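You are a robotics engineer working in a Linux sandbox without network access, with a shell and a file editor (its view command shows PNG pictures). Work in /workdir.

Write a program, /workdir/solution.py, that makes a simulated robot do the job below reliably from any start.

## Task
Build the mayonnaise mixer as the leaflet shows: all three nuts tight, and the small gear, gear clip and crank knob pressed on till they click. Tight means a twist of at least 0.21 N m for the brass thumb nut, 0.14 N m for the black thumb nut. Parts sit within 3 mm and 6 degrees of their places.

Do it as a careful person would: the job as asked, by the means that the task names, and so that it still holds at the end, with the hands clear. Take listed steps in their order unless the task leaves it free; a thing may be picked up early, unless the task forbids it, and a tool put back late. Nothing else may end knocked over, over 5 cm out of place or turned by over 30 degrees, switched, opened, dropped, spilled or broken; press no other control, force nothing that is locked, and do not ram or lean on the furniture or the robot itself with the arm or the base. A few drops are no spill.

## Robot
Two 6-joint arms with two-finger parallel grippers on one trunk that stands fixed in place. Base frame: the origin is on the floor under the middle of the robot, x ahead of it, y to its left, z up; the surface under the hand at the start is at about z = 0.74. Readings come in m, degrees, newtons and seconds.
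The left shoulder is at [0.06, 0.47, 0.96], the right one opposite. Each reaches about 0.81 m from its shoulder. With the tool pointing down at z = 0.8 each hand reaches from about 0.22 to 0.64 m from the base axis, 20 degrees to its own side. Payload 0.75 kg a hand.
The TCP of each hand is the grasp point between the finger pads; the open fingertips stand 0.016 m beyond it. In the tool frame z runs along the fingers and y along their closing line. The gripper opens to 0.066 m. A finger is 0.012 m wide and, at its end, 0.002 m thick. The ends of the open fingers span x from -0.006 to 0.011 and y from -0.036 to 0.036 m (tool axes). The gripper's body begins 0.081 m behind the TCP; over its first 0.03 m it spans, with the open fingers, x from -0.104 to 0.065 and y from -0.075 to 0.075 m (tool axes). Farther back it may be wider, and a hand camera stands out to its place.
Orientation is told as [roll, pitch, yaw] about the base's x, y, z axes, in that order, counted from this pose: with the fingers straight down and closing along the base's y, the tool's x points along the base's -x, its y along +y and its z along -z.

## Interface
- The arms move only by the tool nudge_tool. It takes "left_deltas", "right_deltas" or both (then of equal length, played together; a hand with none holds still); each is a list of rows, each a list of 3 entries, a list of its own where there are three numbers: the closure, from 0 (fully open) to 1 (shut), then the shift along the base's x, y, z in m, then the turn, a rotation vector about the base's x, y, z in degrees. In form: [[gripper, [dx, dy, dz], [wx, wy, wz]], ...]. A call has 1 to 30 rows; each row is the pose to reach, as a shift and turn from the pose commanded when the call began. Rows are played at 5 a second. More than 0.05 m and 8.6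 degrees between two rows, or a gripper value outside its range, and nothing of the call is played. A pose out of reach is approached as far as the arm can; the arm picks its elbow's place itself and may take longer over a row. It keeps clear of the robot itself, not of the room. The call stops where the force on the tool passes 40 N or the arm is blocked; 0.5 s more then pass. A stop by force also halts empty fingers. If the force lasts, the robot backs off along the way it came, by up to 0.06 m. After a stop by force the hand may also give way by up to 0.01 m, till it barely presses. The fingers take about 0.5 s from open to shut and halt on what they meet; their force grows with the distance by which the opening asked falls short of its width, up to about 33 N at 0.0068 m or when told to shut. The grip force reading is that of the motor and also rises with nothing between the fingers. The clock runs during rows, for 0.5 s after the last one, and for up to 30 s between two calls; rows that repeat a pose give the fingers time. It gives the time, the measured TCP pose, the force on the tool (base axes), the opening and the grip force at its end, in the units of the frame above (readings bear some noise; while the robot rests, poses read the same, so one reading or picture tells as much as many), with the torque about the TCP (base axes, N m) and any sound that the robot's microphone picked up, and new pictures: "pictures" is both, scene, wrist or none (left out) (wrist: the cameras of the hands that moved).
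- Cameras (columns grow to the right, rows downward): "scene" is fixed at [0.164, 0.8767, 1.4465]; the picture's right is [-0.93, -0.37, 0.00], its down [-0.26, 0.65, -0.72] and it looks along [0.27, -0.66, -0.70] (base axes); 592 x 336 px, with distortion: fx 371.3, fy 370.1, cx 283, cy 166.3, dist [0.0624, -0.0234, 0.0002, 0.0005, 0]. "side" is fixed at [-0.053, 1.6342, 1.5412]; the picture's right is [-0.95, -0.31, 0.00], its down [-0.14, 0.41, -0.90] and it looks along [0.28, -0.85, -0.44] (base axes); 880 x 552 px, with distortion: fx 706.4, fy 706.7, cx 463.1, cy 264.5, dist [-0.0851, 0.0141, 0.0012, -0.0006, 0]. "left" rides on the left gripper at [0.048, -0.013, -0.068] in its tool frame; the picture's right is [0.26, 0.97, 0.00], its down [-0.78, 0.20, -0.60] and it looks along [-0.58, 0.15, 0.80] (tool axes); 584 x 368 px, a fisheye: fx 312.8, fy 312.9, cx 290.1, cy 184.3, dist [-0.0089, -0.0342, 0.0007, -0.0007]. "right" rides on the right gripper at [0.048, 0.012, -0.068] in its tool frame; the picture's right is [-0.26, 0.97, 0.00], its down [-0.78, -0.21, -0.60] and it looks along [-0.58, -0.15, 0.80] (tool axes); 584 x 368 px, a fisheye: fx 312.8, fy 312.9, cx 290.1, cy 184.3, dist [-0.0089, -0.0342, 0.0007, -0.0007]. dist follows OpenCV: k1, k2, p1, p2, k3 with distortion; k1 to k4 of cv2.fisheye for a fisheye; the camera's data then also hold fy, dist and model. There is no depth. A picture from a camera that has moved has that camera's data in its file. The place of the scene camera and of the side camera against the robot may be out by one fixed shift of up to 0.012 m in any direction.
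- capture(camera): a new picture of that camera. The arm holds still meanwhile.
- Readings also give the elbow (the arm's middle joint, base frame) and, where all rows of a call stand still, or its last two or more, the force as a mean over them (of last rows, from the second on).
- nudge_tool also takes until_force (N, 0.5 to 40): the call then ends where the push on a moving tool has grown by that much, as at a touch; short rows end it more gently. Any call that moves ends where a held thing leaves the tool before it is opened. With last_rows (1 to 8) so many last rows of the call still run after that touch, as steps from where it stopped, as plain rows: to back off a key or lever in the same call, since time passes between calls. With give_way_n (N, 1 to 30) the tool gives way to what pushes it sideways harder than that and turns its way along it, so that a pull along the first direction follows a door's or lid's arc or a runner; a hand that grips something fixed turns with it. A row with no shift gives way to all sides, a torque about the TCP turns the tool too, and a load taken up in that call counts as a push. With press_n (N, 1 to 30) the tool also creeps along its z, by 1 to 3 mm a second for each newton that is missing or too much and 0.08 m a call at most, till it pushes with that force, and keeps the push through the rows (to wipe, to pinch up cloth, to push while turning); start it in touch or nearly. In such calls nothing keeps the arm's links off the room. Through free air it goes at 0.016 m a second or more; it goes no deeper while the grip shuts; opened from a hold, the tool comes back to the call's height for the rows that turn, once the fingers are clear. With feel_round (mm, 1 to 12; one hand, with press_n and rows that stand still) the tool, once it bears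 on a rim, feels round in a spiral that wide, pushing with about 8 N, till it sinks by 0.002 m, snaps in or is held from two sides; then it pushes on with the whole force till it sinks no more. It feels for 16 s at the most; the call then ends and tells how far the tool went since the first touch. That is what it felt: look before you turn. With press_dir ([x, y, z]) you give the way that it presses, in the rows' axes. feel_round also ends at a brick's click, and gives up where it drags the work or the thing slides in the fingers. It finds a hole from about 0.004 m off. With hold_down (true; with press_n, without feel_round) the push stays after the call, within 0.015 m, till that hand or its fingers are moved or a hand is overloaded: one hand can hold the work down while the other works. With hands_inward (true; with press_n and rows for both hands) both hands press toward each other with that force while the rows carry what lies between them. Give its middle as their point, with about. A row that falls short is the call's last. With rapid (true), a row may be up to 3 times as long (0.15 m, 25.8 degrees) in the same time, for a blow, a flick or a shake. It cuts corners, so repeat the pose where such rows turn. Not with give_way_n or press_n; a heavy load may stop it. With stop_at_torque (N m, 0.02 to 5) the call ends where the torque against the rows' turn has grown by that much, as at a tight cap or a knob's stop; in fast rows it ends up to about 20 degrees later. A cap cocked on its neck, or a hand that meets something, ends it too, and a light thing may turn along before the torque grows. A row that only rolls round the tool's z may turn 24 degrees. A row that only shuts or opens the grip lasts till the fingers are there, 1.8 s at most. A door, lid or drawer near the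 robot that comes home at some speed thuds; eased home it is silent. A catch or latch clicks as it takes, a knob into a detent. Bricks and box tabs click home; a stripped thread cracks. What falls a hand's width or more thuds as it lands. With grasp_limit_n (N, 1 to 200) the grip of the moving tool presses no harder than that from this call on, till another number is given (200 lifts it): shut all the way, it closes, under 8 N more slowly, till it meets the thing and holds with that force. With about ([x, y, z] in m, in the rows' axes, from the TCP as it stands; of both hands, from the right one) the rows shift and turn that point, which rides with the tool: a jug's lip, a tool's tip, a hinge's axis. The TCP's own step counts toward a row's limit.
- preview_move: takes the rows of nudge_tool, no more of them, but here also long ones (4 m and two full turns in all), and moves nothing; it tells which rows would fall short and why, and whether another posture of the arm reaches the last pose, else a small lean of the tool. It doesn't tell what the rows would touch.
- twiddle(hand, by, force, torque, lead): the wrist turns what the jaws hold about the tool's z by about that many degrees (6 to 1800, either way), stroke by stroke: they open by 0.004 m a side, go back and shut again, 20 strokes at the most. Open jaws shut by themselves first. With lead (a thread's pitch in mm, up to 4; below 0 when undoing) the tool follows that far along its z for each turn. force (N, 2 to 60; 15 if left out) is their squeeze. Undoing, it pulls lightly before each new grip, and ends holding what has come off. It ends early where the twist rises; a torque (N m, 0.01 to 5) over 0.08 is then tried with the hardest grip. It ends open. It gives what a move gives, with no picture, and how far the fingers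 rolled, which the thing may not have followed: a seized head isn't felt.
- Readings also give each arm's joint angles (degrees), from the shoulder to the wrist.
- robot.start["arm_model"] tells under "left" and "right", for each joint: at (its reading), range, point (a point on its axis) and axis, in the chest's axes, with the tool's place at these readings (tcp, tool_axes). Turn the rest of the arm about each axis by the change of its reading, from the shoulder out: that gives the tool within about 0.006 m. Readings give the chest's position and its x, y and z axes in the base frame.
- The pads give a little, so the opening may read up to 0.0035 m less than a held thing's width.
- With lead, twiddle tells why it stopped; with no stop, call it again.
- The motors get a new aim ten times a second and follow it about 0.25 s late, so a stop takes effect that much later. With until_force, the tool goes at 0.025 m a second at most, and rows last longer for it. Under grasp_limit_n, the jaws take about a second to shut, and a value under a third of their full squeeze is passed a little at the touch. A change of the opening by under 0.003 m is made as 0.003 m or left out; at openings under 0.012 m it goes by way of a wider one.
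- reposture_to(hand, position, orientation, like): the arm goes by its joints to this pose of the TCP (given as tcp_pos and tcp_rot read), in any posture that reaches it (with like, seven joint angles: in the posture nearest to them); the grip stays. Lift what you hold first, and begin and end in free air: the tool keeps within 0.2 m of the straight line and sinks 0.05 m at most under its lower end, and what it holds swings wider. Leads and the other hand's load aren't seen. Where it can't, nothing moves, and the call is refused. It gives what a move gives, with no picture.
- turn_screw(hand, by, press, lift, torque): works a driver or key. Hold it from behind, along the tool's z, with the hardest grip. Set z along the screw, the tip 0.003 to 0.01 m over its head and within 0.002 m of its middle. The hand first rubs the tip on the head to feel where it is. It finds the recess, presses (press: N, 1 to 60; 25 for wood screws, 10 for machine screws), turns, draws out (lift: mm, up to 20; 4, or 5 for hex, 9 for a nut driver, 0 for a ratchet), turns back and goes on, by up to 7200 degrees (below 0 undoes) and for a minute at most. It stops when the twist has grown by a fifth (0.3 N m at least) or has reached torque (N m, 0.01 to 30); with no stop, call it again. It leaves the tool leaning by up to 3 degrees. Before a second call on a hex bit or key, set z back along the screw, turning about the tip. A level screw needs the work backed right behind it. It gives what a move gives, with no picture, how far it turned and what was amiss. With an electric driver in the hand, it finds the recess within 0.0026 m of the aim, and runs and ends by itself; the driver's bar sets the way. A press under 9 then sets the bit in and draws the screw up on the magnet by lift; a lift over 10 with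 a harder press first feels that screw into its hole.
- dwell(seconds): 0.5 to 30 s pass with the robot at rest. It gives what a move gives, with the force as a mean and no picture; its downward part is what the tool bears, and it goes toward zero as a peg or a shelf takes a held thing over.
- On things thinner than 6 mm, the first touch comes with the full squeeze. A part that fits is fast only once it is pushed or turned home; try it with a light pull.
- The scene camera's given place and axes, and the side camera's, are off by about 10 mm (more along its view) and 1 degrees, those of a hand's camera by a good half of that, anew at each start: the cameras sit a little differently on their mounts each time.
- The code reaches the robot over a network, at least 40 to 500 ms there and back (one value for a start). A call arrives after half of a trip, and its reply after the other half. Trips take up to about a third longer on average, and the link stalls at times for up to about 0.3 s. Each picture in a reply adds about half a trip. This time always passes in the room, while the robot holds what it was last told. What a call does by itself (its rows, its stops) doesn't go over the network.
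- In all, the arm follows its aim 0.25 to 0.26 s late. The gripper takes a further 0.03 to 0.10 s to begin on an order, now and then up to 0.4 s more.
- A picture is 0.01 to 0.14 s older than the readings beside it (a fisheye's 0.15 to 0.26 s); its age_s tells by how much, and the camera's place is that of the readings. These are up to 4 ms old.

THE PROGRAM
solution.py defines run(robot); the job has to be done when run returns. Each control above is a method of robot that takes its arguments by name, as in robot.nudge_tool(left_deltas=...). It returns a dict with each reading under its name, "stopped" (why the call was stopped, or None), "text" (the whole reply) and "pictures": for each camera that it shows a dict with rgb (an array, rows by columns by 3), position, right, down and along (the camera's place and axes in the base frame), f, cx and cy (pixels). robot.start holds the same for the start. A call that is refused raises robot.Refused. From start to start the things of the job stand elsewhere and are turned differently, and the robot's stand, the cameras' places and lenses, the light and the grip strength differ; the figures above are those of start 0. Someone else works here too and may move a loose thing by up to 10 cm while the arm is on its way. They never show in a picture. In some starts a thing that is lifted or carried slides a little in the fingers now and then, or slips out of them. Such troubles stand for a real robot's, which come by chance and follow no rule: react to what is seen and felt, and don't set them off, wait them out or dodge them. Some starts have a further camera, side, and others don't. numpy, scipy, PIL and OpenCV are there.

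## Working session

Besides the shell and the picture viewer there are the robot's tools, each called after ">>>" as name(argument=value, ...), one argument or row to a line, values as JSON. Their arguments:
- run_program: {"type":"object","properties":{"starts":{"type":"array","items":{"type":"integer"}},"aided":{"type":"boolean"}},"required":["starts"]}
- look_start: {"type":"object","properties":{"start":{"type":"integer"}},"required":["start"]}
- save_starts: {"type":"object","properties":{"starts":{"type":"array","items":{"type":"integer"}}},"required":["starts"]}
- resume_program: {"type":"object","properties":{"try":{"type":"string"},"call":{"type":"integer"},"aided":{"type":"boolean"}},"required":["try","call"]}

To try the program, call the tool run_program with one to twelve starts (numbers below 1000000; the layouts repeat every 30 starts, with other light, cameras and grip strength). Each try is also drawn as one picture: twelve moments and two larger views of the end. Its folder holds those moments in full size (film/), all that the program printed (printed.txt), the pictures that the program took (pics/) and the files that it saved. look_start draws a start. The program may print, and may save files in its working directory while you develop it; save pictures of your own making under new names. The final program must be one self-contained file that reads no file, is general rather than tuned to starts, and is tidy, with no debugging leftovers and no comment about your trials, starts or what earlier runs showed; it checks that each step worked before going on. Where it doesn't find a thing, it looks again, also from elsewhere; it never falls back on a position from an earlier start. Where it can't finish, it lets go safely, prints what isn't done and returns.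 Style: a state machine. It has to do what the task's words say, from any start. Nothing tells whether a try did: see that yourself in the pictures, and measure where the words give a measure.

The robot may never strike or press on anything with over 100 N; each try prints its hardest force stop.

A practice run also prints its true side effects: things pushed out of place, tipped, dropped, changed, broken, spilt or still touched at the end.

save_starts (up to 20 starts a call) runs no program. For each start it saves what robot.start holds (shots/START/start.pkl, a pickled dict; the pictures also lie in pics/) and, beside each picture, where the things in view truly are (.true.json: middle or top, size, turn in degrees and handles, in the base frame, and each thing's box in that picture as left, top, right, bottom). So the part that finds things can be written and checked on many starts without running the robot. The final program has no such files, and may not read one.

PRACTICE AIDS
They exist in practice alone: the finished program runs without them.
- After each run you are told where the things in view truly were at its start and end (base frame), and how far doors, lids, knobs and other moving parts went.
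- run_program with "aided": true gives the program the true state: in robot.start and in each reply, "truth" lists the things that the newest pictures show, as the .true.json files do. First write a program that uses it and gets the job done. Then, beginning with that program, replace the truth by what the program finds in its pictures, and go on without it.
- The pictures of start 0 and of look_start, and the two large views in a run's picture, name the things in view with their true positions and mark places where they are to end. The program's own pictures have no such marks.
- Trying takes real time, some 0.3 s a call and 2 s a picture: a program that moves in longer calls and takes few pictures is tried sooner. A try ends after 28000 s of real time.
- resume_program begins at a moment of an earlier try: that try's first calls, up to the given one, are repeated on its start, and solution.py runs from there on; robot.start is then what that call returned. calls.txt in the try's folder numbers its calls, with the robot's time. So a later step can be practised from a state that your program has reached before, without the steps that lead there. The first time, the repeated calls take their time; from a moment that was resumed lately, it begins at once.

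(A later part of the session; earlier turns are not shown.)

```bash
cd /workdir && sed -n 330,781p src/80_assembly.py
```

```text
    def get_ready(self):
        for hand in self.scene.hands:
            self.scene.use(hand)
            calibrate(hand, self.scene.obstacles())
        return self.survey

    def survey(self):
        scene = self.scene
        views = scene.look_over((-115, 105), np.linspace(-480, 540, 9), 260, 1.0)
        for hand in scene.hands:
            hand.cast[:] = colour_cast([view for view in views if view.hand is hand])
        charts, leaflet = [Chart(views, (-205, -580), (300, 720), scene.shapes(), height=height) for height in (9, 58)], find_leaflet(views)
        scene.clutter = upright(ROOM_FOR_LEAFLET) if leaflet is None else [(LEAFLET.shape, leaflet)]
        scene.find(charts, [thing for thing in scene.things if thing.part.name in SEARCH_ORDER[0]])
        scene.clutter += charts[0].cloth(scene.hiders())
        scene.find(charts, scene.missing())
        if scene.missing():
            scene.search(scene.missing())
        for first, second in zip(scene.things, scene.things[1:]):
            if first.part is second.part and second.pose is not None and first.middle[1] < second.middle[1]:
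                first.pose, second.pose = second.pose, first.pose
        return self.choose_part

    # Finding the next part

    def choose_part(self):
        """The next part is that of the next step. Before the deck goes on, what it would shut in is moved."""
        scene = self.scene
        waiting = [thing for thing in scene.things if not thing.done]
        if not waiting:
            return self.finish if self.inspected else self.inspect
        self.step = self.thing = step = waiting[0]
        if scene.mixer_lost:
            return self.find_base
        if self.wants_pull():
            return self.pull_base
        if step.placed:
            return self.check_part
        if step is scene.deck:
            mixer = [(BASE, scene.base.pose), (step.part.shape, step.place)]
            for thing in waiting[1:]:
                if thing.pose is not None and not thing.stopovers and distances(thing.middle[None], mixer[:1], 90)[0] < 80:
                    if not scene.can_take(thing, upright(*SURFACES) + mixer):
                        return self.set_aside(thing)
        return self.search_part if step.pose is None else self.look_at_part

    def set_aside(self, thing):
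        self.thing = thing
        thing.stopovers += 1
        return self.look_at_part

    def look_at_part(self):
        scene, thing = self.scene, self.thing
        misses, thing.tries = len(thing.missed_at), thing.tries + 1
        views = scene.look_at(thing.middle, 125 + 0.43 * thing.part.size, 2, (0.75, 0.85, 0.95)[(misses + thing.tries) % 3], thing)
        if thing.tries > 4 or not views or not scene.spot(thing, views, max(0.33 - 0.02 * misses, 0.26)):
            thing.missed_at, thing.pose, thing.tries = thing.missed_at + (thing.middle,), None, 0
            raise Trouble(f'the {thing.part.name} is not where it was')
        for other in scene.neighbours(thing, 45):
            if other.part.size < 200:
                scene.spot(other, views)
        return self.plan_move

    def search_part(self):
        """Looks round the spot where the part was, and every other time over the whole table."""
        scene, thing = self.scene, self.thing
        thing.searches += 1
        scene.search([thing], thing.missed_at[-1] if thing.missed_at and thing.searches % 2 else None)
        if thing.pose is None:
            raise Trouble(f'the {thing.part.name} is not to be seen')
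        return self.look_at_part

    # Shifting the base, where the hands lack reach or room

    def wants_pull(self, thing=None):
        """Whether to draw the base away from that thing, or else to bring the crank's end within reach."""
        if self.pulls > 3 or not (thing or self.step.part.name in ('large gear', 'black nut')):
            return False
        self.pull = self.scene.pull_from(thing) if thing else self.scene.pull_for_crank()
        return self.pull is not None

    def pull_base(self):
        """Draws the base a little nearer by one of its posts."""
        scene, base, grips = self.scene, self.scene.base, self.scene.base.part.grips
        self.pulls += 1
        ends = (base.pose, scene.obstacles()), (pose(self.pull) @ base.pose, scene.obstacles(*(thing for thing in scene.things if thing.placed)))
        costs = np.array([sum(grip_costs(hand, grips, T[None], 0, obstacles, 0.5)[:, 0] for T, obstacles in ends) for hand in scene.hands])
        costs += [grip.cost + angle((grip.touch - base.part.middle) * (1, 1, 0), self.pull) / 25 for grip in grips]
        k, choice = np.unravel_index(costs.argmin(), costs.shape)
        hand, grip = scene.hands[k], grips[choice]
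        note('pull', hand.name, self.pull, costs.min(), grip.touch, grip.lean, heading(grip.pose[:3, 2]))
        if np.isfinite(costs.min()):
            self.thing, self.grip = base, grip
            scene.use(hand)
            seen = grasp(hand, base.part, grip, base.pose, scene.obstacles(), scene.hiders(base))
            scene.slid, scene.mixer_lost = drag(hand, apply(inv(hand.tool) @ seen, grip.touch), self.pull), True
            scene.move_mixer(pose(scene.slid))
            work_fingers(hand, grip.opening)
            back_off(hand)
        return self.choose_part

    def find_base(self):
        scene, steepness = self.scene, (0.9, 0.8, 0.97)[self.step.setbacks % 3]
        if scene.slid.any() and not scene.follow_tray(scene.look_over((-20,), SIDE[self.hand.name] * np.array([220, 380]), 280, steepness)):
            raise Trouble('the tray is not where it was')
        views = scene.look_at(apply(scene.base.pose, (20, 0, POST_TOP)), 220, 2, steepness, scene.deck)
        if not scene.follow_mixer(views):
            raise Trouble('the mixer is not where it was')
        note('BASE', truth_of(self, scene.deck), yaw_of(scene.deck))
        scene.follow_crank(views)
        scene.mixer_lost = False
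        return self.choose_part

    # Moving it

    def goals_of(self, thing):
        """The poses that the thing may have in its place, and what speaks against each. The crank's pin is to
        point ahead as in the leaflet, unless that is too far for the hands."""
        if thing.part.name != 'large gear':
            return thing.place @ thing.part.spins, 0.0
        ways = np.arange(0, 360, 30)
        goals = thing.place @ spin(2, ways)
        far = np.min([np.linalg.norm(apply(goals, (*CRANK_PIN, 0))[:, :2] - hand.errors[:2], axis=1) for hand in self.scene.hands], 0)
        return goals, 7.0 * (ways > 0) + np.maximum(far - 735, 0) / 4

    def plan_move(self):
        """Takes the part straight to its place if one hand can do that well, else by way of the tray."""
        scene, thing, part = self.scene, self.thing, self.thing.part
        takes = scene.takes(thing, scene.obstacles())
        if not np.isfinite(min(hold.cost for hold in takes)):
            return self.make_room
        obstacles, direct = scene.obstacles(thing), np.inf
        if thing is self.step:
            goals, extra = self.goals_of(thing)
            gives = holds(scene.hands, part, goals, thing.rise, obstacles + [(part.shape, goals[0])], 1.0, extra)
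            take, give = min(zip(takes, gives), key=lambda pair: pair[0].cost + pair[1].cost)
            direct, self.goal, self.stopover = take.cost + give.cost, give.pose, False
            note('plan', take.hand.name, direct, 'least', min(hold.cost for hold in takes), min(hold.cost for hold in gives), 'lean', take.grip.lean, take.grip.touch, take.grip.opening)
        else:
            gives = [Hold(grip.cost, hand, grip, None) for hand in scene.hands for grip in part.grips]
            obstacles += [(Shape().tube(90, 0, 160), shift(*at[:2])) for at in (scene.base.middle, self.step.middle)]
        if direct > min(hold.cost for hold in takes) + min(hold.cost for hold in gives) + 3.5 + 3 * thing.stopovers:
            cost, first, rest = plan_stopover(part, takes, gives, scene.hiders(thing) + scene.clutter, obstacles)
            note('stopover', cost, first and (first.hand.name, first.grip.lean, rest[:3, 3].round(), angle(rest[:3, 2], Z).round()))
            if cost < direct + 2.5 - 3 * thing.stopovers:
                take, self.goal, self.stopover, direct = first, rest, True, cost
        if not np.isfinite(direct):
            raise Trouble(f'there is no way to move the {part.name}')
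        scene.use(take.hand)
        self.grip, thing.pose = take.grip, take.pose
        return self.take_part

    def make_room(self):
        """Sets aside a neighbour that keeps the fingers from the part, or draws the base away from it."""
        scene, thing = self.scene, self.thing
        near = [other for other in scene.neighbours(thing, 110) if other is not self.step and other.stopovers < 3]
        for group in [[other] for other in near] + [near[:2], near]:
            if group and scene.can_take(thing, scene.obstacles(*group)):
                for other in group:
                    if scene.can_take(other, scene.obstacles()):
                        return self.set_aside(other)
        if self.wants_pull(thing):
            thing.stopovers = 0
            return self.pull_base
        thing.tries += 1
        raise Trouble(f'there is no way to take the {thing.part.name}')

    def take_part(self):
        scene, thing, part, hand, grip = self.scene, self.thing, self.thing.part, self.hand, self.grip
        thing.missed_by += thing.pose @ grip.pose,
        self.taken = grasp(hand, part, grip, thing.pose, scene.obstacles(), scene.hiders(thing))
        hand.load = part.shape, squared(inv(hand.tool) @ self.taken, grip)
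        thing.pose, thing.missed_at, thing.searches, thing.tries = None, (), 0, 0
        go_straight(hand, shift(z=LIFT) @ hand.tool, 8, rest=2, pictures='wrist')
        measure_load(hand, part, grip)
        thing.missed_by, self.mishaps = (), 0
        return self.put_down if self.stopover else self.carry_part

    def bring_over(self, goal, rise, higher=12):
        """Carries the part to that height over a pose, and sees how it is held then."""
        hand = self.hand
        travel(hand, hand.joints_for(tool_for(hand, goal, rise + higher)), self.scene.obstacles())
        for _ in range(3):
            go_straight(hand, tool_for(hand, goal, rise), 8, rest=2, pictures='wrist')
            if measure_load(hand, self.thing.part, self.grip) < 3:
                break

    def put_down(self):
        hand, goal = self.hand, self.goal
        self.bring_over(goal, 20)
        hand.steer(tool_for(hand, goal, 5), hand.load[1][:3, 3])
        hand.steer(tool_for(hand, goal, -1), hand.load[1][:3, 3], 2.0, touching=True)
        if height_over(hand, goal) > 0.5:
            bear_down(hand, goal, 2.5)
        note('put down', twist(hand.tool @ hand.load[1], goal))
        self.thing.stopovers += self.thing is self.step
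        self.let_go()
        return self.choose_part

    def carry_part(self):
        scene, thing, hand, grip = self.scene, self.thing, self.hand, self.grip
        (goals, extra), parent = self.goals_of(thing), thing.parent
        cost = access(hand, goals @ inv(hand.load[1]), grip.opening, thing.rise, scene.obstacles()) + extra
        unlike_plan = np.linalg.norm(goals[:, :3, 0] - self.goal[:3, 0], axis=1)
        seat = inv(parent.pose) @ goals[cost.argmin() if np.isfinite(cost.min()) else unlike_plan.argmin()]
        self.bring_over(parent.pose @ seat, thing.rise, 45 if thing.part.name == 'collar' else 12)
        if thing.misfits:
            scene.follow_mixer([hand.view()])
        fit = fit_shape([hand.view()], parent.part.shape, parent.pose, [1, 1, 0.3, 0.3, 0.3, 0.3], 6, scene.hiders(parent), pivot=seat[:3, 3])
        note('parent', fit.score, fit.count, twist(fit.pose @ seat, parent.pose @ seat))
        self.goal = (fit.pose if fit.score > 0.35 else parent.pose) @ seat
        return self.fit_part

    # Fitting it

    def fit_part(self):
        scene, thing, hand = self.scene, self.thing, self.hand
        self.clicks = hand.clicks
        entered = THREAD + 1.4 if thing.joint == 'screw' else max(thing.depth - 3.3, 1.6)
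        if not slide_on(hand, self.goal, thing.depth, entered + min(0.4 * thing.misfits, 1.2), 9 if thing is scene.knob else 6):
            thing.misfits += 1
            raise Trouble(f'the {thing.part.name} does not go on')
        if thing is scene.knob:
            self.goal = pose(scene.turn_crank((hand.tool @ hand.load[1])[:3, 3])) @ self.goal
        return {'rest': self.seat_part, 'press': self.press_part, 'screw': self.start_nut}[thing.joint]

    def let_go(self):
        hand = self.hand
        self.thing.pose, hand.load = hand.tool @ hand.load[1], None
        ease(hand)
        work_fingers(hand, self.grip.opening)
        back_off(hand)

    def seat_part(self):
        thing = self.thing
        push_home(self.hand, self.goal, 2.5)
        if height_over(self.hand, self.goal) > min(thing.depth / 2, 5.5):
            raise Trouble(f'the {thing.part.name} does not go home')
        thing.placed = thing.fast = True
        self.let_go()
        return self.check_part

    def press_part(self):
        thing, hand = self.thing, self.hand
        push_home(hand, self.goal, 3.5)
        if height_over(hand, self.goal) > min(thing.depth / 2 + 0.5, 5.5):
            raise Trouble(f'the {thing.part.name} does not go home')
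        thing.placed, thing.fast = True, press_down(hand, self.goal, np.arange(9, hand.squeeze, 4), self.clicks)
        self.let_go()
        thing.pose = self.goal
        return self.check_part

    def press_top(self):
        """Presses the part home with the fingertips, which takes no grip."""
        scene, thing = self.scene, self.thing
        top = thing.pose @ shift(z=thing.part.shape.skin[:, 2].max())
        tools, corners = pressing_tools(top)
        costs = np.array([access(hand, shift(z=3) @ tools, 3, 15, scene.obstacles()) + (angle(tools[:, :3, 2], -Z) / 35) ** 2 for hand in scene.hands])
        k, choice = np.unravel_index(costs.argmin(), costs.shape)
        if not np.isfinite(costs.min()):
            raise Trouble(f'there is no way to press the {thing.part.name}')
        hand, tool, corner = scene.hands[k], tools[choice], corners[choice]
        scene.use(hand)
        hand.set_opening(3)
        view = look_from(hand, hand.joints_for(shift(z=18) @ tool), scene.obstacles())
        fit = refit([view], thing.part, thing.pose, scene.hiders(thing), 1.0, 0.3)
        note('top', hand.name, angle(tool[:3, 2], -Z), fit.score, twist(fit.pose, thing.pose))
        tool = pose(fit.pose[:3, 3] - thing.pose[:3, 3]) @ tool
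        hand.steer(shift(z=4) @ tool, corner)
        hand.settle(shift(z=4) @ tool, corner)
        hand.steer(tool, corner, 2.0, touching=True)
        hand.load = Shape(), pose(corner)
        try:
            thing.fast = press_down(hand, tool @ pose(corner), (5, 12, 18, 24, 30, 35), hand.clicks)
        finally:
            hand.load = None
        go_straight(hand, shift(z=25) @ hand.tool, 8)
        if not thing.fast:
            self.doubt('did not click', thing.pose)
        return self.check_part

    def start_nut(self):
        """Turns the nut onto its thread as far as the hand can from where it is."""
        thing, hand, goal = self.thing, self.hand, self.goal
        centre, G = shift(z=height_over(hand, goal)) @ goal, inv(hand.load[1])
        _, begin, length = best_stroke(hand, centre, G, self.grip.width, self.scene.obstacles())
        thing.placed, thing.stops, thing.turned = True, 0, float(np.clip(length - begin % 360, 0, 180))
        note('first stroke', begin, length, thing.turned, height_over(hand, goal))
        if thing.turned:
            sweep(hand, centre, G, 0, -thing.turned, PITCH * thing.turned / 360, touching=True, push=hand.pushing(-2 * Z, hand.load[1][:3, 3]))
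        self.let_go()
        thing.pose = shift(z=THREAD - PITCH * thing.turned / 360) @ goal
        return self.check_part

    def reach_for_nut(self):
        """Brings the fingers round the nut in the way that gives the best strokes."""
        scene, thing, part = self.scene, self.thing, self.thing.part
        if self.wants_pull():
            return self.pull_base
        obstacles, centre = scene.obstacles(thing), thing.pose
        hand, grip, (_, begin, length) = max(
            ((hand, grip, best_stroke(hand, centre, grip.pose, grip.opening, obstacles))
             for hand in scene.hands for grip in part.grips if grip.opening > grip.width + 10 and abs(grip.lean) < 80),
            key=lambda way: way[2][0] - 0.6 * way[1].cost + 0.2 * (way[0] is self.hand))
        note('strokes', hand.name, grip.lean, length, hand.joints_for(centre @ spin(2, np.array([begin, begin - length / 2, begin - length])) @ grip.pose)[:, 2])
        if length < 20:
            raise Trouble(f'there is no room to turn the {part.name}')
        scene.use(hand)
        hand.set_opening(grip.opening)
        view = look_from(hand, hand.joints_for(centre @ spin(2, begin) @ grip.pose @ shift(z=-STANDOFF)), scene.obstacles())
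        fit = refit([view], part, centre, scene.hiders(thing), 1.0, 0.5)
        note('nut', fit.score, twist(fit.pose, centre))
        self.goal = pose((*(fit.pose if fit.score > 0.3 else centre)[:2, 3], thread_height(thing)), centre[:3, :3])
        self.grip, self.stroke = grip, (begin, length)
        go_straight(hand, self.goal @ spin(2, begin) @ grip.pose, 6)
        return self.turn_nut

    def turn_nut(self):
        """Makes one stroke. The nut is tight once the twist has ended several, or the fingers have long slid on it at
        their hardest grip. Near the seat the strokes are slow, since the hand swings back by what it overruns a stop,
        and the last motion is forward. If the nut draws the fingers aside, it is looked at anew."""
        thing, hand, grip, centre, (begin, length) = self.thing, self.hand, self.grip, self.goal, self.stroke
        tool = centre @ spin(2, begin) @ grip.pose
        hand.settle(tool, (0, 0, 10), 2.0, 2, 3.0)
        work_fingers(hand, 0)
        if not holding(hand, grip):
            raise Trouble(f'the fingers missed the {thing.part.name}')
        centre[:2, 3] += 0.7 * tool[:2, 1] * apply(inv(tool) @ hand.tool, (0, 0, 10))[1]
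        slow = thing.stops or thing.turned > FREE_TURN - 10
        stroke = min(length, 35 if slow else FREE_TURN - thing.turned)
        torque = TIGHT[thing.part.name] * (1.17 if thing.turned < FREE_TURN + 300 else 1.03) if slow else 0.16
        reply = sweep(hand, centre, grip.pose, begin, begin - stroke, PITCH * stroke / 360, 2.0 if slow else 7.8, touching=True, stop_at_torque=torque)
        turned = wrap(begin - stroke / 2 - heading((inv(centre) @ hand.tool @ inv(grip.pose))[:3, 0])) + stroke / 2
        thing.turned += turned
        if 'torque' in (reply['stopped'] or ''):
            thing.stops += 1 if slow else 0.5
        elif thing.turned < FREE_TURN:
            thing.stops = 0
        thing.fast = thing.stops + (turned < 15) + max(thing.turned - FREE_TURN, 0) / 330 >= 3
        centre[2, 3] = thing.pose[2, 3] = thread_height(thing)
        note('stroke', turned, thing.turned, thing.stops, twist(hand.tool, centre @ spin(2, begin - turned) @ grip.pose)[:3], centre[:2, 3] - thing.pose[:2, 3], reply[hand.name + '_torque'][2], hand.squeeze, str(reply['stopped'])[:16], reply.get('heard', ''), yaw_of(thing))
        if thing.fast:
            sweep(hand, centre, grip.pose, begin - turned, begin - turned - 6, pace=2.0, touching=True)
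            note('last bit', hand.reply[hand.name + '_torque'][2], hand.reply.get('heard', ''), yaw_of(thing))
        work_fingers(hand, grip.opening)
        if thing.fast or norm(centre[:2, 3] - thing.pose[:2, 3]) > 5:
            back_off(hand)
            return self.check_part
        sweep(hand, centre, grip.pose, begin - turned, begin, pace=16, rapid=True)
        return self.turn_nut

    # Checking it

    def check_part(self):
        """Sees that the part is in its place; a click has told that already. One that isn't fast is made fast."""
        scene, thing, part = self.scene, self.thing, self.thing.part
        views = scene.look_at(thing.middle, 150 + 0.3 * part.size, 2, (0.8, 0.9, 0.7)[thing.setbacks % 3], thing)
        if thing is not scene.deck:
            scene.follow_mixer(views)
        scene.follow_crank(views)
        fit = scene.in_place(thing, views)
        off, tilt = fit.pose[:3, 3] - thing.place[:3, 3], angle(fit.pose[:3, 2], Z)
        note('CHECK', part.name, fit.score, fit.count, off, tilt, truth_of(self, thing))
        least, aside, lean = (0.38, 6.5, 9) if part.name == 'needle' else (0.3, 4.5, 6)
        if thing.fast and thing.joint == 'press':
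            off[:] = 0
        elif fit.score < least or norm(off[:2]) > aside or tilt > lean or off[2] > 3 + THREAD * (thing.joint == 'screw'):
            self.doubt('is not in its place', fit.pose if fit.score > least else None)
        elif thing.fast and off[2] > 3:
            thing.fast, thing.stops, thing.turned = False, 0, FREE_TURN - 360 * (off[2] - 2) / PITCH
            raise Trouble(f'the {part.name} is not down')
        thing.done = thing.fast
        off[2] *= not thing.fast
        thing.pose = thing.place if thing is scene.deck else pose(thing.place[:3, 3] + off) @ spin(2, heading(fit.pose[:3, 0]))
        return self.choose_part if thing.done else self.reach_for_nut if thing.joint == 'screw' else self.press_top

    def inspect(self):
        """The first needle stands loose while the second goes in beside it, so it is checked once more."""
        self.inspected, self.scene.named('needle').done = True, False
        return self.choose_part

    def doubt(self, fault, seen):
        """Has the mixer looked at anew, and a needle's dripper. A part that is found wanting twice is taken anew
        from where it is seen, and so is the needle that it held."""
        scene, thing = self.scene, self.thing
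        thing.doubts += 1
        scene.mixer_lost = thing is not scene.deck
        if thing.part.name == 'needle':
            thing.parent.done = False
        if thing.doubts % 2 == 0:
            for lost in [thing] + [other for other in scene.things if other.parent is thing and other.placed]:
                lost.missed_at, lost.fell = (lost.middle,), True
                lost.pose, lost.placed, lost.fast, lost.done = seen if lost is thing else None, False, False, False
        raise Trouble(f'the {thing.part.name} {fault}')

    # Setbacks, and the end

    def recover(self):
        """Gets the hand clear, and goes on from how things are."""
        scene, thing, hand = self.scene, self.thing, self.hand
        if thing is None:
            return self.get_ready
        if hand.load and holding(hand, self.grip) and not thing.placed:
            ease(hand)
            back_off(hand)
            self.mishaps += 1
            return self.change_hold if self.mishaps % 3 == 0 else self.put_down if self.stopover else self.carry_part
        if hand.load:
            thing.fell, thing.missed_at = True, (apply(hand.tool @ hand.load[1], thing.part.middle),)
        if hand.closure == 1:
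            hand.load = None
            work_fingers(hand, self.grip.opening)
        if clearance(hand.tool[None], moving_points(hand), scene.obstacles())[0] < 15:
            back_off(hand)
        return self.choose_part

    def change_hold(self):
        """Has the part put down on a free spot to be taken anew, if the hand can get to one, and the mixer looked at."""
        scene, hand, part = self.scene, self.hand, self.thing.part
        poses = np.concatenate([resting_poses(part, tilt, scene.hiders() + scene.clutter).reshape(-1, 4, 4) for tilt in part.rests])
        costs = access(hand, poses @ inv(hand.load[1]), self.grip.opening, LIFT, scene.obstacles()) if len(poses) else [np.inf]
        if np.isfinite(min(costs)):
            self.goal, self.stopover, scene.mixer_lost = poses[np.argmin(costs)], True, True
        return self.put_down if self.stopover else self.carry_part

    def give_up(self):
        """Puts down what the hand holds: on a free spot, or else where it was taken."""
        hand = self.hand
        if hand.load and holding(hand, self.grip):
            back_off(hand)
            self.goal = self.taken
            self.change_hold()
            self.put_down()
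        elif hand.closure == 1:
            hand.load = None
            work_fingers(hand, self.grip.opening)
            back_off(hand)
        return self.finish

    def finish(self):
        park(self.hand, self.scene.obstacles())


def run(robot):
    try:
        job = Assembly(robot)
    except Trouble as trouble:
        print(f'Nothing is done: {trouble}.')
        return
    job.run(job.get_ready)
    left = [thing.part.name for thing in job.scene.things if not thing.done]
    print('Not done: ' + ', '.join(left) + '.' if left else 'The mixer is built.')
```

```bash
cd /workdir && cat src/50_planning.py src/70_handling.py
```

```text
# ----------------------------------------------------------------------------
# Planning: clearance, ways through free air, and places to look from.
# ----------------------------------------------------------------------------
GAZE = unit([0, -0.24, 1])    # where a thing is best seen in a hand camera: just beyond the fingertips
STANDOFF = 42.0    # how far behind its grip the tool takes a last look
LIFT = 32.0    # how far a part is lifted off its ground


class Trouble(Exception):
    """A step can't be done the way it was tried."""


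def distances(points, obstacles, far):
    """How far each point is from the (shape, pose) obstacles, up to a limit."""
    free = np.full(len(points), float(far))
    x, y, z = points.T.copy()
    for shape, T in obstacles if len(points) else ():
        skin = apply(T, shape.skin)
        low, high = skin.min(0) - far, skin.max(0) + far
        near = np.flatnonzero((z < high[2]) & (y > low[1]) & (y < high[1]) & (x > low[0]) & (x < high[0]))
        if len(near):
            free[near] = np.minimum(free[near], shape.distance(apply(inv(T), points[near])))
    return free


def clearance(poses, points, obstacles, far=60.0):
    """For each pose of the points: how far they stay from the obstacles, beyond the room that they need."""
    free = distances(apply(poses, points[:, :3]).reshape(-1, 3), obstacles, far)
    return (free.reshape(len(poses), len(points)) - points[:, 3]).min(1)


def moving_points(hand):
    points = gripper_points(max(hand.opening, FULL_OPENING * (1 - hand.closure)))
    if hand.load:
        points = np.vstack([points, np.pad(apply(hand.load[1], hand.load[0].skin), ((0, 0), (0, 1)))])
    return points


def routes(hand, q):
    """Ways to a posture as lists of postures, the plainest first: at ever higher levels, and then with runs along
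    the tool at the ends."""
    ends = np.array([hand.joints, q])
    for runs in ((0, 0), (0, 60), (60, 0), (60, 60), (110, 110)):
        begin, end = backed = np.where(np.array(runs)[:, None], hand.joints_for(hand.tool_at(ends) @ shift(z=-np.array(runs))), ends)
        if not any(runs) or np.abs(backed - ends).max() < 60 and hand.margin(backed).min() > min(hand.margin(ends).min() - 1, 0):
            heights, levers = hand.tool_at(backed)[:, 2, 3], np.maximum([-jacobian(a)[2, 1] for a in backed], 4)
            for level in heights.min() + np.array([0, 40, 80, 120, 170, 240, 330, 600]):
                rises = np.clip((level - heights) / levers, 0, 42)
                arch = [a + 0.04 * (b - a) - (0, rise, 0, 0, 0, 0) for a, b, rise in zip(backed, backed[::-1], rises) if rise]
                yield [begin] * bool(runs[0]) + arch + [end] * bool(runs[1]) + [q]


def travel(hand, q, obstacles, room=20.0, **options):
    """Goes to a posture through free air."""
    points, best = moving_points(hand), (-np.inf,)
    for k, corners in enumerate(routes(hand, q)):
        fine = np.concatenate([np.linspace(a, b, 2 + int(np.abs(b - a).max() / 2.5)) for a, b in zip([hand.joints] + corners, corners)])
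        poses = hand.tool_at(fine)
        free = clearance(poses, points, obstacles)
        need = np.minimum.reduce([np.full(len(fine), room)] + [
            free[end] - 2 + 0.25 * np.linalg.norm(poses[:, :3, 3] - poses[end, :3, 3], axis=1) for end in (0, -1)])
        best = max(best, (min((free - need).min(), 0) - 0.1 * k, free.min() - min(free[0], free[-1], 0), corners), key=lambda way: way[0])
        if best[0] > -0.1 * (k + 1):
            break
    note('route', k, best[0], best[1], free[0], free[-1]) if k > 7 else 0
    if best[1] < -6:
        raise Trouble(f'there is no free way for the {hand.name} arm')
    reply = hand.swing_through(best[2], **options)
    if reply['stopped'] or hand.fell_short:
        raise Trouble(f'the {hand.name} arm did not get through ({reply["stopped"] or "out of reach"})')
    return reply


def lookouts(hand, point, distance, obstacles, room=15.0):
    """The postures from which the hand's camera sees the point: joints, and the direction from point to camera."""
    way, lean, roll = grid(np.arange(0, 360, 30), np.arange(5, 66, 10), np.arange(0, 360, 20))
    frames = pose(point) @ spin(2, way) @ spin(1, lean) @ shift(z=distance)
    tools = frames @ spin(2, roll) @ swing(GAZE, -Z) @ inv(hand.mount)
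    q = hand.joints_for(tools)
    ok = hand.margin(q) > 3
    ok[ok] = clearance(tools[ok], moving_points(hand), obstacles) > room
    return q[ok], frames[ok, :3, 2]


def effort(hand, q, begin=None):
    """About the seconds that it takes to get to each posture."""
    return np.linalg.norm((q - (hand.joints if begin is None else begin)) * (1.3, 1.3, 1, 0.8, 0.8, 0.8), axis=-1) / 37


def look_from(hand, q, obstacles):
    travel(hand, q, obstacles, rest=2, pictures='wrist')
    return hand.view()


def access(hand, tools, opening, rise, obstacles, care=1.0):
    """For each tool pose, what it costs to come and go there: with open fingers along the tool, and from above.
    A stretched arm moves less exactly, which counts as much as the care."""
    stations = np.stack([tools @ shift(z=-back) for back in (0, 10, 24, STANDOFF)] + [shift(z=rise) @ tools], 1)
    q = hand.joints_for(stations)
    spare = hand.margin(q).min(1)
    cost = np.where((spare > 0) & (np.ptp(q, axis=1).max(1) < 50), 3 / (2 + np.abs(spare)), np.inf)
    points, free = gripper_points(opening), np.full(len(tools), np.inf)
    for k in range(4):
        ok = np.isfinite(cost)
        free[ok] = np.minimum(free[ok], clearance(stations[ok, k], points, obstacles, 14.0) - 0.5 * k)
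        cost[free < 0.3] = np.inf
    stretch = (np.maximum(70 - q[:, 0, 2], 0) / 26) ** 2
    return cost + 3 / (0.7 + np.clip(free, 0, 4)) + (q[:, 0, 3] / 150) ** 2 + (q[:, 0, 5] / 300) ** 2 + care * stretch


def grip_costs(hand, grips, poses, rise, obstacles, care=1.0):
    """The cost of access for each grip (rows) with the part at each pose (columns)."""
    tools = poses @ np.array([grip.pose for grip in grips])[:, None]
    openings = np.array([grip.opening for grip in grips])
    costs = np.zeros(tools.shape[:2])
    for opening in set(openings):
        rows = openings == opening
        costs[rows] = access(hand, tools[rows].reshape(-1, 4, 4), opening, rise, obstacles, care).reshape(-1, len(poses))
    return costs


@dataclass
class Hold:
    """A hand's grip on a part, and the pose of the part that suits it best out of several."""
    cost: float
    hand: Hand
    grip: Grip
    pose: np.ndarray


def holds(hands, part, poses, rise, obstacles, care=1.0, extra=0.0):
    """A hold for each hand and grip."""
    return [Hold(grip.cost / 2 + row.min(), hand, grip, poses[row.argmin()]) for hand in hands
            for grip, row in zip(part.grips, grip_costs(hand, part.grips, poses, rise, obstacles, care) + extra)]


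def choice_of(options):
    """The best holds, no two of them with the same hand and lean."""
    kept = {}
    for hold in sorted(options, key=lambda hold: hold.cost):
        if np.isfinite(hold.cost):
            kept.setdefault((hold.hand, hold.grip.lean), hold)
    return list(kept.values())[:14]


def resting_poses(part, tilt, things):
    """Poses at that tilt on free spots of the tray. Those of one row differ only by a turn about the part's axis."""
    spots = np.column_stack(grid(np.arange(-155, 120, 12), np.arange(-380, 381, 12), [8]))
    reach = np.linalg.norm(apply(spin(1, tilt), part.shape.skin - part.middle)[:, :2], axis=1).max()
    spots = spots[(distances(spots, things, reach + 20) > reach + 12) & (off_tray(spots) < -reach - 3)] * (1, 1, 0)
    lying = spin(1, tilt) @ pose(-part.middle)
    lying = shift(z=-apply(lying, part.shape.skin)[:, 2].min()) @ lying
    ways, twins = (np.arange(0, 360, 30), (0, 180)) if tilt else ([0], np.arange(0, 360, 15))
    return (pose(spots[::1 + len(spots) // 36])[:, None] @ spin(2, ways) @ lying).reshape(-1, 1, 4, 4) @ spin(2, twins)


def plan_stopover(part, takes, gives, things, obstacles):
    """Where to put the part down so that it can be taken anew for one of the holds that give it to its place:
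    the cost in all, the hold that takes it now, and its pose there."""
    def costs_at(poses, hold):
        costs = grip_costs(hold.hand, [hold.grip], poses.reshape(-1, 4, 4), LIFT, obstacles, 0.5)
        return hold.cost + hold.grip.cost / 2 + costs.reshape(poses.shape[:2])
    best, takes = (np.inf, None, None), choice_of(takes)
    for tilt in part.rests:
        poses = resting_poses(part, tilt, things)
        if len(poses) and takes and (tilt <= 90 or best[1] is None):
            onward = np.min([costs_at(poses, hold).min(1) for hold in choice_of(gives)] + [np.full(len(poses), 30)], 0)
            costs = np.array([costs_at(poses, hold) for hold in takes]) + onward[:, None]
            k, row, twin = np.unravel_index(costs.argmin(), costs.shape)
            best = min(best, (costs.min(), takes[k], poses[row, twin]), key=lambda plan: plan[0])
    return best


# ----------------------------------------------------------------------------
# What a hand does with a part.
# ----------------------------------------------------------------------------
THIN = 6.0    # the fingers reach a little further for a thing thinner than this


def work_fingers(hand, width, **options):
    hand.set_opening(width)
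    return hand.nudge([np.zeros(6)], **options)


def go_straight(hand, T, step=12.0, **options):
    reply = hand.straight_to(T, step, **options)
    if reply['stopped'] or hand.fell_short:
        raise Trouble(f'the {hand.name} hand did not get through ({reply["stopped"] or "out of reach"})')
    return reply


def squared(held, grip):
    """The pose of a part in the tool frame once the pads have centred it and set it square."""
    touch = apply(held, grip.touch)
    closing = held[:3, :3] @ grip.pose[:3, 1]
    return shift(y=-touch[1]) @ swing(closing, Y, touch) @ held


def holding(hand, grip):
    return hand.closure == 1 and -3.4 < hand.opening - grip.width < 1.8


def grasp(hand, part, grip, T, obstacles, hiders):
    """Takes a last look at a part that is about at that pose, and shuts the fingers on it. Gives its pose as seen."""
    hand.set_opening(grip.opening)
    view = look_from(hand, hand.joints_for(T @ grip.pose @ shift(z=-STANDOFF)), obstacles)
    fit = refit([view], part, T, hiders, 1.5, 1.5)
    note('last look', fit.score, fit.count, twist(fit.pose @ pose(grip.touch), T @ pose(grip.touch)))
    if fit.score < 0.3:
        raise Trouble(f'the {part.name} is not before the fingers')
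    tool = fit.pose @ grip.pose @ shift(z=2.0 * (grip.width < THIN))
    go_straight(hand, tool @ shift(z=-20))
    hand.settle(tool @ shift(z=-20), (0, 0, 10), 1.2, 2)
    go_straight(hand, tool, 6)
    hand.settle(tool, (0, 0, 10), 1.5, 2)
    if norm(apply(tool, (0, 0, 10)) - apply(hand.tool, (0, 0, 10))) > 5:
        raise Trouble(f'the fingers are held up at the {part.name}')
    work_fingers(hand, 0)
    note('gripped', hand.opening, grip.width, twist(np.eye(4), inv(hand.tool) @ tool), hand.squeeze)
    if not holding(hand, grip):
        raise Trouble(f'the fingers missed the {part.name}')
    return fit.pose


def drag(hand, point, step):
    """Slides what the fingers hold at that point over its ground, bit by bit and with no more force than it takes.
    Gives the shift that it has made."""
    begin, gone, force = hand.tool, np.zeros(3), 6.0
    for _ in range(30):
        if (step - gone) @ unit(step) < 2 or force > 26 or hand.reply['stopped']:
            break
        way, before = unit(step - gone), gone
        hand.follow(hand.joints_for(pose(gone + way * [[2], [4]]) @ begin), push=hand.pushing(force * way, point), touching=True)
        gone = (apply(hand.tool, point) - apply(begin, point)) * (1, 1, 0)
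        note('drag', force, gone, twist(hand.tool, begin)[2:], hand.opening, hand.reply[hand.name + '_contact_force'], [t['centre'] + [t['yaw'], t['tilt']] for t in LOG.truth.get('gear deck', [])])
        force += np.interp((gone - before) @ way, (1, 3, 5, 9), (2, 0, 0, -2))
    ease(hand)
    return (apply(hand.tool, point) - apply(begin, point)) * (1, 1, 0)


def measure_load(hand, part, grip):
    """Finds where the part is in the fingers; it may have slid or swung between the pads. Gives how far, at most,
    it is from where it was thought to be."""
    if not holding(hand, grip):
        raise Trouble(f'the {part.name} is not in the fingers')
    view, held = hand.view(), hand.load[1]
    view.pose, view.blockers = hand.mount, view.blockers[:1]
    down, touch = -hand.tool[2, :3] * (1, 0, 1), apply(held, grip.touch)

    def fit(slide, swung):
        guess = pose(slide * down) @ turn(swung * Y, touch) @ held
        found = fit_shape([view], part.shape, guess, [1.5, 0.4, 1.5, 1.0, 4, 1.5], 10, pivot=grip.touch, axes=held[:3, :3].T)
        found.score -= np.dot(gap(found.pose @ pose(grip.touch), held @ pose(grip.touch)), (0.008, 0.006))
        return found
    best = max((fit(slide, swung) for slide in (0, 3.5, 7) for swung in (0, -7, 7, -15, 15)), key=lambda found: found.score)
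    note('in hand', best.score, best.count, hand.opening, twist(best.pose @ pose(grip.touch), held @ pose(grip.touch)))
    if best.score > 0.27:
        hand.load = part.shape, best.pose
    return np.linalg.norm(apply(hand.load[1], part.shape.skin) - apply(held, part.shape.skin), axis=1).max()


def height_over(hand, goal):
    """How far the held part is above its goal."""
    return float((hand.tool @ hand.load[1])[2, 3] - goal[2, 3])


def tool_for(hand, goal, above=0.0):
    return shift(z=above) @ goal @ inv(hand.load[1])


def bear_down(hand, goal, force, circle=0.0, **options):
    """Pushes the held part straight down from the height where it is. It goes round its goal in a widening
    spiral meanwhile if a radius is given."""
    tip = hand.load[1][:3, 3]
    miss = (goal[:3, 3] - apply(hand.tool, tip)) * (1, 1, 0)
    turns = np.linspace(0, 3, 22) if circle else np.zeros(1)
    spiral = circle * np.sqrt(turns / 3)[:, None] * spin(2, 360 * turns)[:, :3, 0]
    path = hand.joints + hand.wrist_step(tip, miss + np.vstack([[np.zeros(3)] * 2, spiral, [np.zeros(3)]]))
    hand.side[1] = 1
    ramp = np.minimum(np.arange(1, len(path) + 1) / 3, 1)[:, None]
    return hand.follow(path, push=ramp * hand.pushing(-force * Z, tip), touching=True, **options)


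def slide_on(hand, goal, depth, entered, aside):
    """Lowers the held part onto its peg or into its hole, which begins at that depth over the goal. False if it
    doesn't get down to the height at which it has entered, or ends further aside than it can be."""
    tip = hand.load[1][:3, 3]
    hand.steer(tool_for(hand, goal, depth + 3.5), tip)
    hand.settle(tool_for(hand, goal, depth + 3), tip)
    note('aimed', twist(hand.tool @ hand.load[1], goal))
    hand.steer(tool_for(hand, goal, max(depth - 4.5, -0.5)), tip, 2.0, touching=True)
    for circle in (0, 2, 3.5, 5):
        note('entering', circle, height_over(hand, goal) - depth, twist(hand.tool @ hand.load[1], goal)[:2])
        if height_over(hand, goal) < entered - 0.6 * (circle < 3) or hand.reply['stopped']:
            break
        bear_down(hand, goal, 4.5, circle)
    return height_over(hand, goal) < entered and norm((apply(hand.tool, tip) - goal[:3, 3])[:2]) < aside


def push_home(hand, goal, within):
    """Takes a part that has entered its place down till it is that near its seat, if it can."""
    tip = hand.load[1][:3, 3]
    if height_over(hand, goal) > 3:
        along = shift(z=-height_over(hand, goal)) @ hand.tool
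        hand.steer(blend(along, tool_for(hand, goal), 0.3), tip, 3.0, touching=True)
    for force, circle, near in ((3, 0, 0.8), (6, 1.5, within - 0.8), (9, 2.5, within)):
        note('seating', force, twist(hand.tool @ hand.load[1], goal))
        if height_over(hand, goal) < near:
            break
        bear_down(hand, goal, force, circle)


def press_down(hand, goal, forces, clicks):
    """Bears down harder and harder till more than so many clicks have been heard, or the fingers slide past the goal."""
    for force in forces:
        if hand.clicks > clicks or height_over(hand, goal) < -3 or hand.reply['stopped']:
            break
        bear_down(hand, goal, force, rest=3)
        note('press', force, twist(hand.tool @ hand.load[1], goal), brief(hand.reply))
    ease(hand)
    return hand.clicks > clicks


def ease(hand):
    """Takes the push off."""
    hand.follow([hand.joints], touching=True)


def back_off(hand):
    """Leaves a place with open fingers along the tool, or with a load straight up, as far as the arm can."""
    hand.straight_to(shift(z=LIFT) @ hand.tool if hand.load else hand.tool @ shift(z=-STANDOFF), 9)


def pressing_tools(top):
    """Tool poses in which the lower corners of the fingertips touch a level top, and each one's corner in the tool frame."""
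    way, lean = grid(np.arange(0, 360, 15), np.arange(-60, 61, 10))
    corners = np.column_stack([4 + 5.5 * np.sign(lean), 0 * way, 0 * way + FINGERTIP])
    return top @ spin(2, way) @ spin(1, 180 - lean) @ pose(-corners), corners


def best_stroke(hand, centre, G, opening, obstacles):
    """The best clockwise sweep about the z axis of a pose that the arm can make with the tool at G in it: its worth,
    where it begins, and how many degrees it has. A long one is good, and so is a bent elbow."""
    ways = -np.arange(0, 360, 5)
    tools = centre @ spin(2, ways) @ G
    q = hand.joints_for(tools)
    ok = (hand.margin(q) > 2) & (q[:, 4] > 22) & (np.abs(np.roll(q, -1, 0) - q).max(1) < 16)
    ok[ok] = clearance(tools[ok], gripper_points(opening), obstacles, 14.0) > 1.5
    strokes = []
    for bend in (36, 44, 52, 60):
        fine = np.tile(ok & (q[:, 2] > bend), 2)
        lengths = [5 * max(np.argmin(fine[k:]) - 1, 0) for k in range(len(ways))]
        strokes.append((np.log(max(max(lengths) - 12, 0.1)) + bend / 22, ways[np.argmax(lengths)], max(lengths)))
    return max(strokes)


def sweep(hand, centre, G, begin, end, sink=0.0, pace=7.8, **options):
    """Turns the tool about the z axis of a pose, from one way to another, while it sinks."""
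    shares = np.linspace(0, 1, 2 + int(abs(end - begin) / pace))[1:]
    return hand.follow(hand.joints_for(shift(z=-sink * shares) @ centre @ spin(2, begin + (end - begin) * shares) @ G), **options)
```

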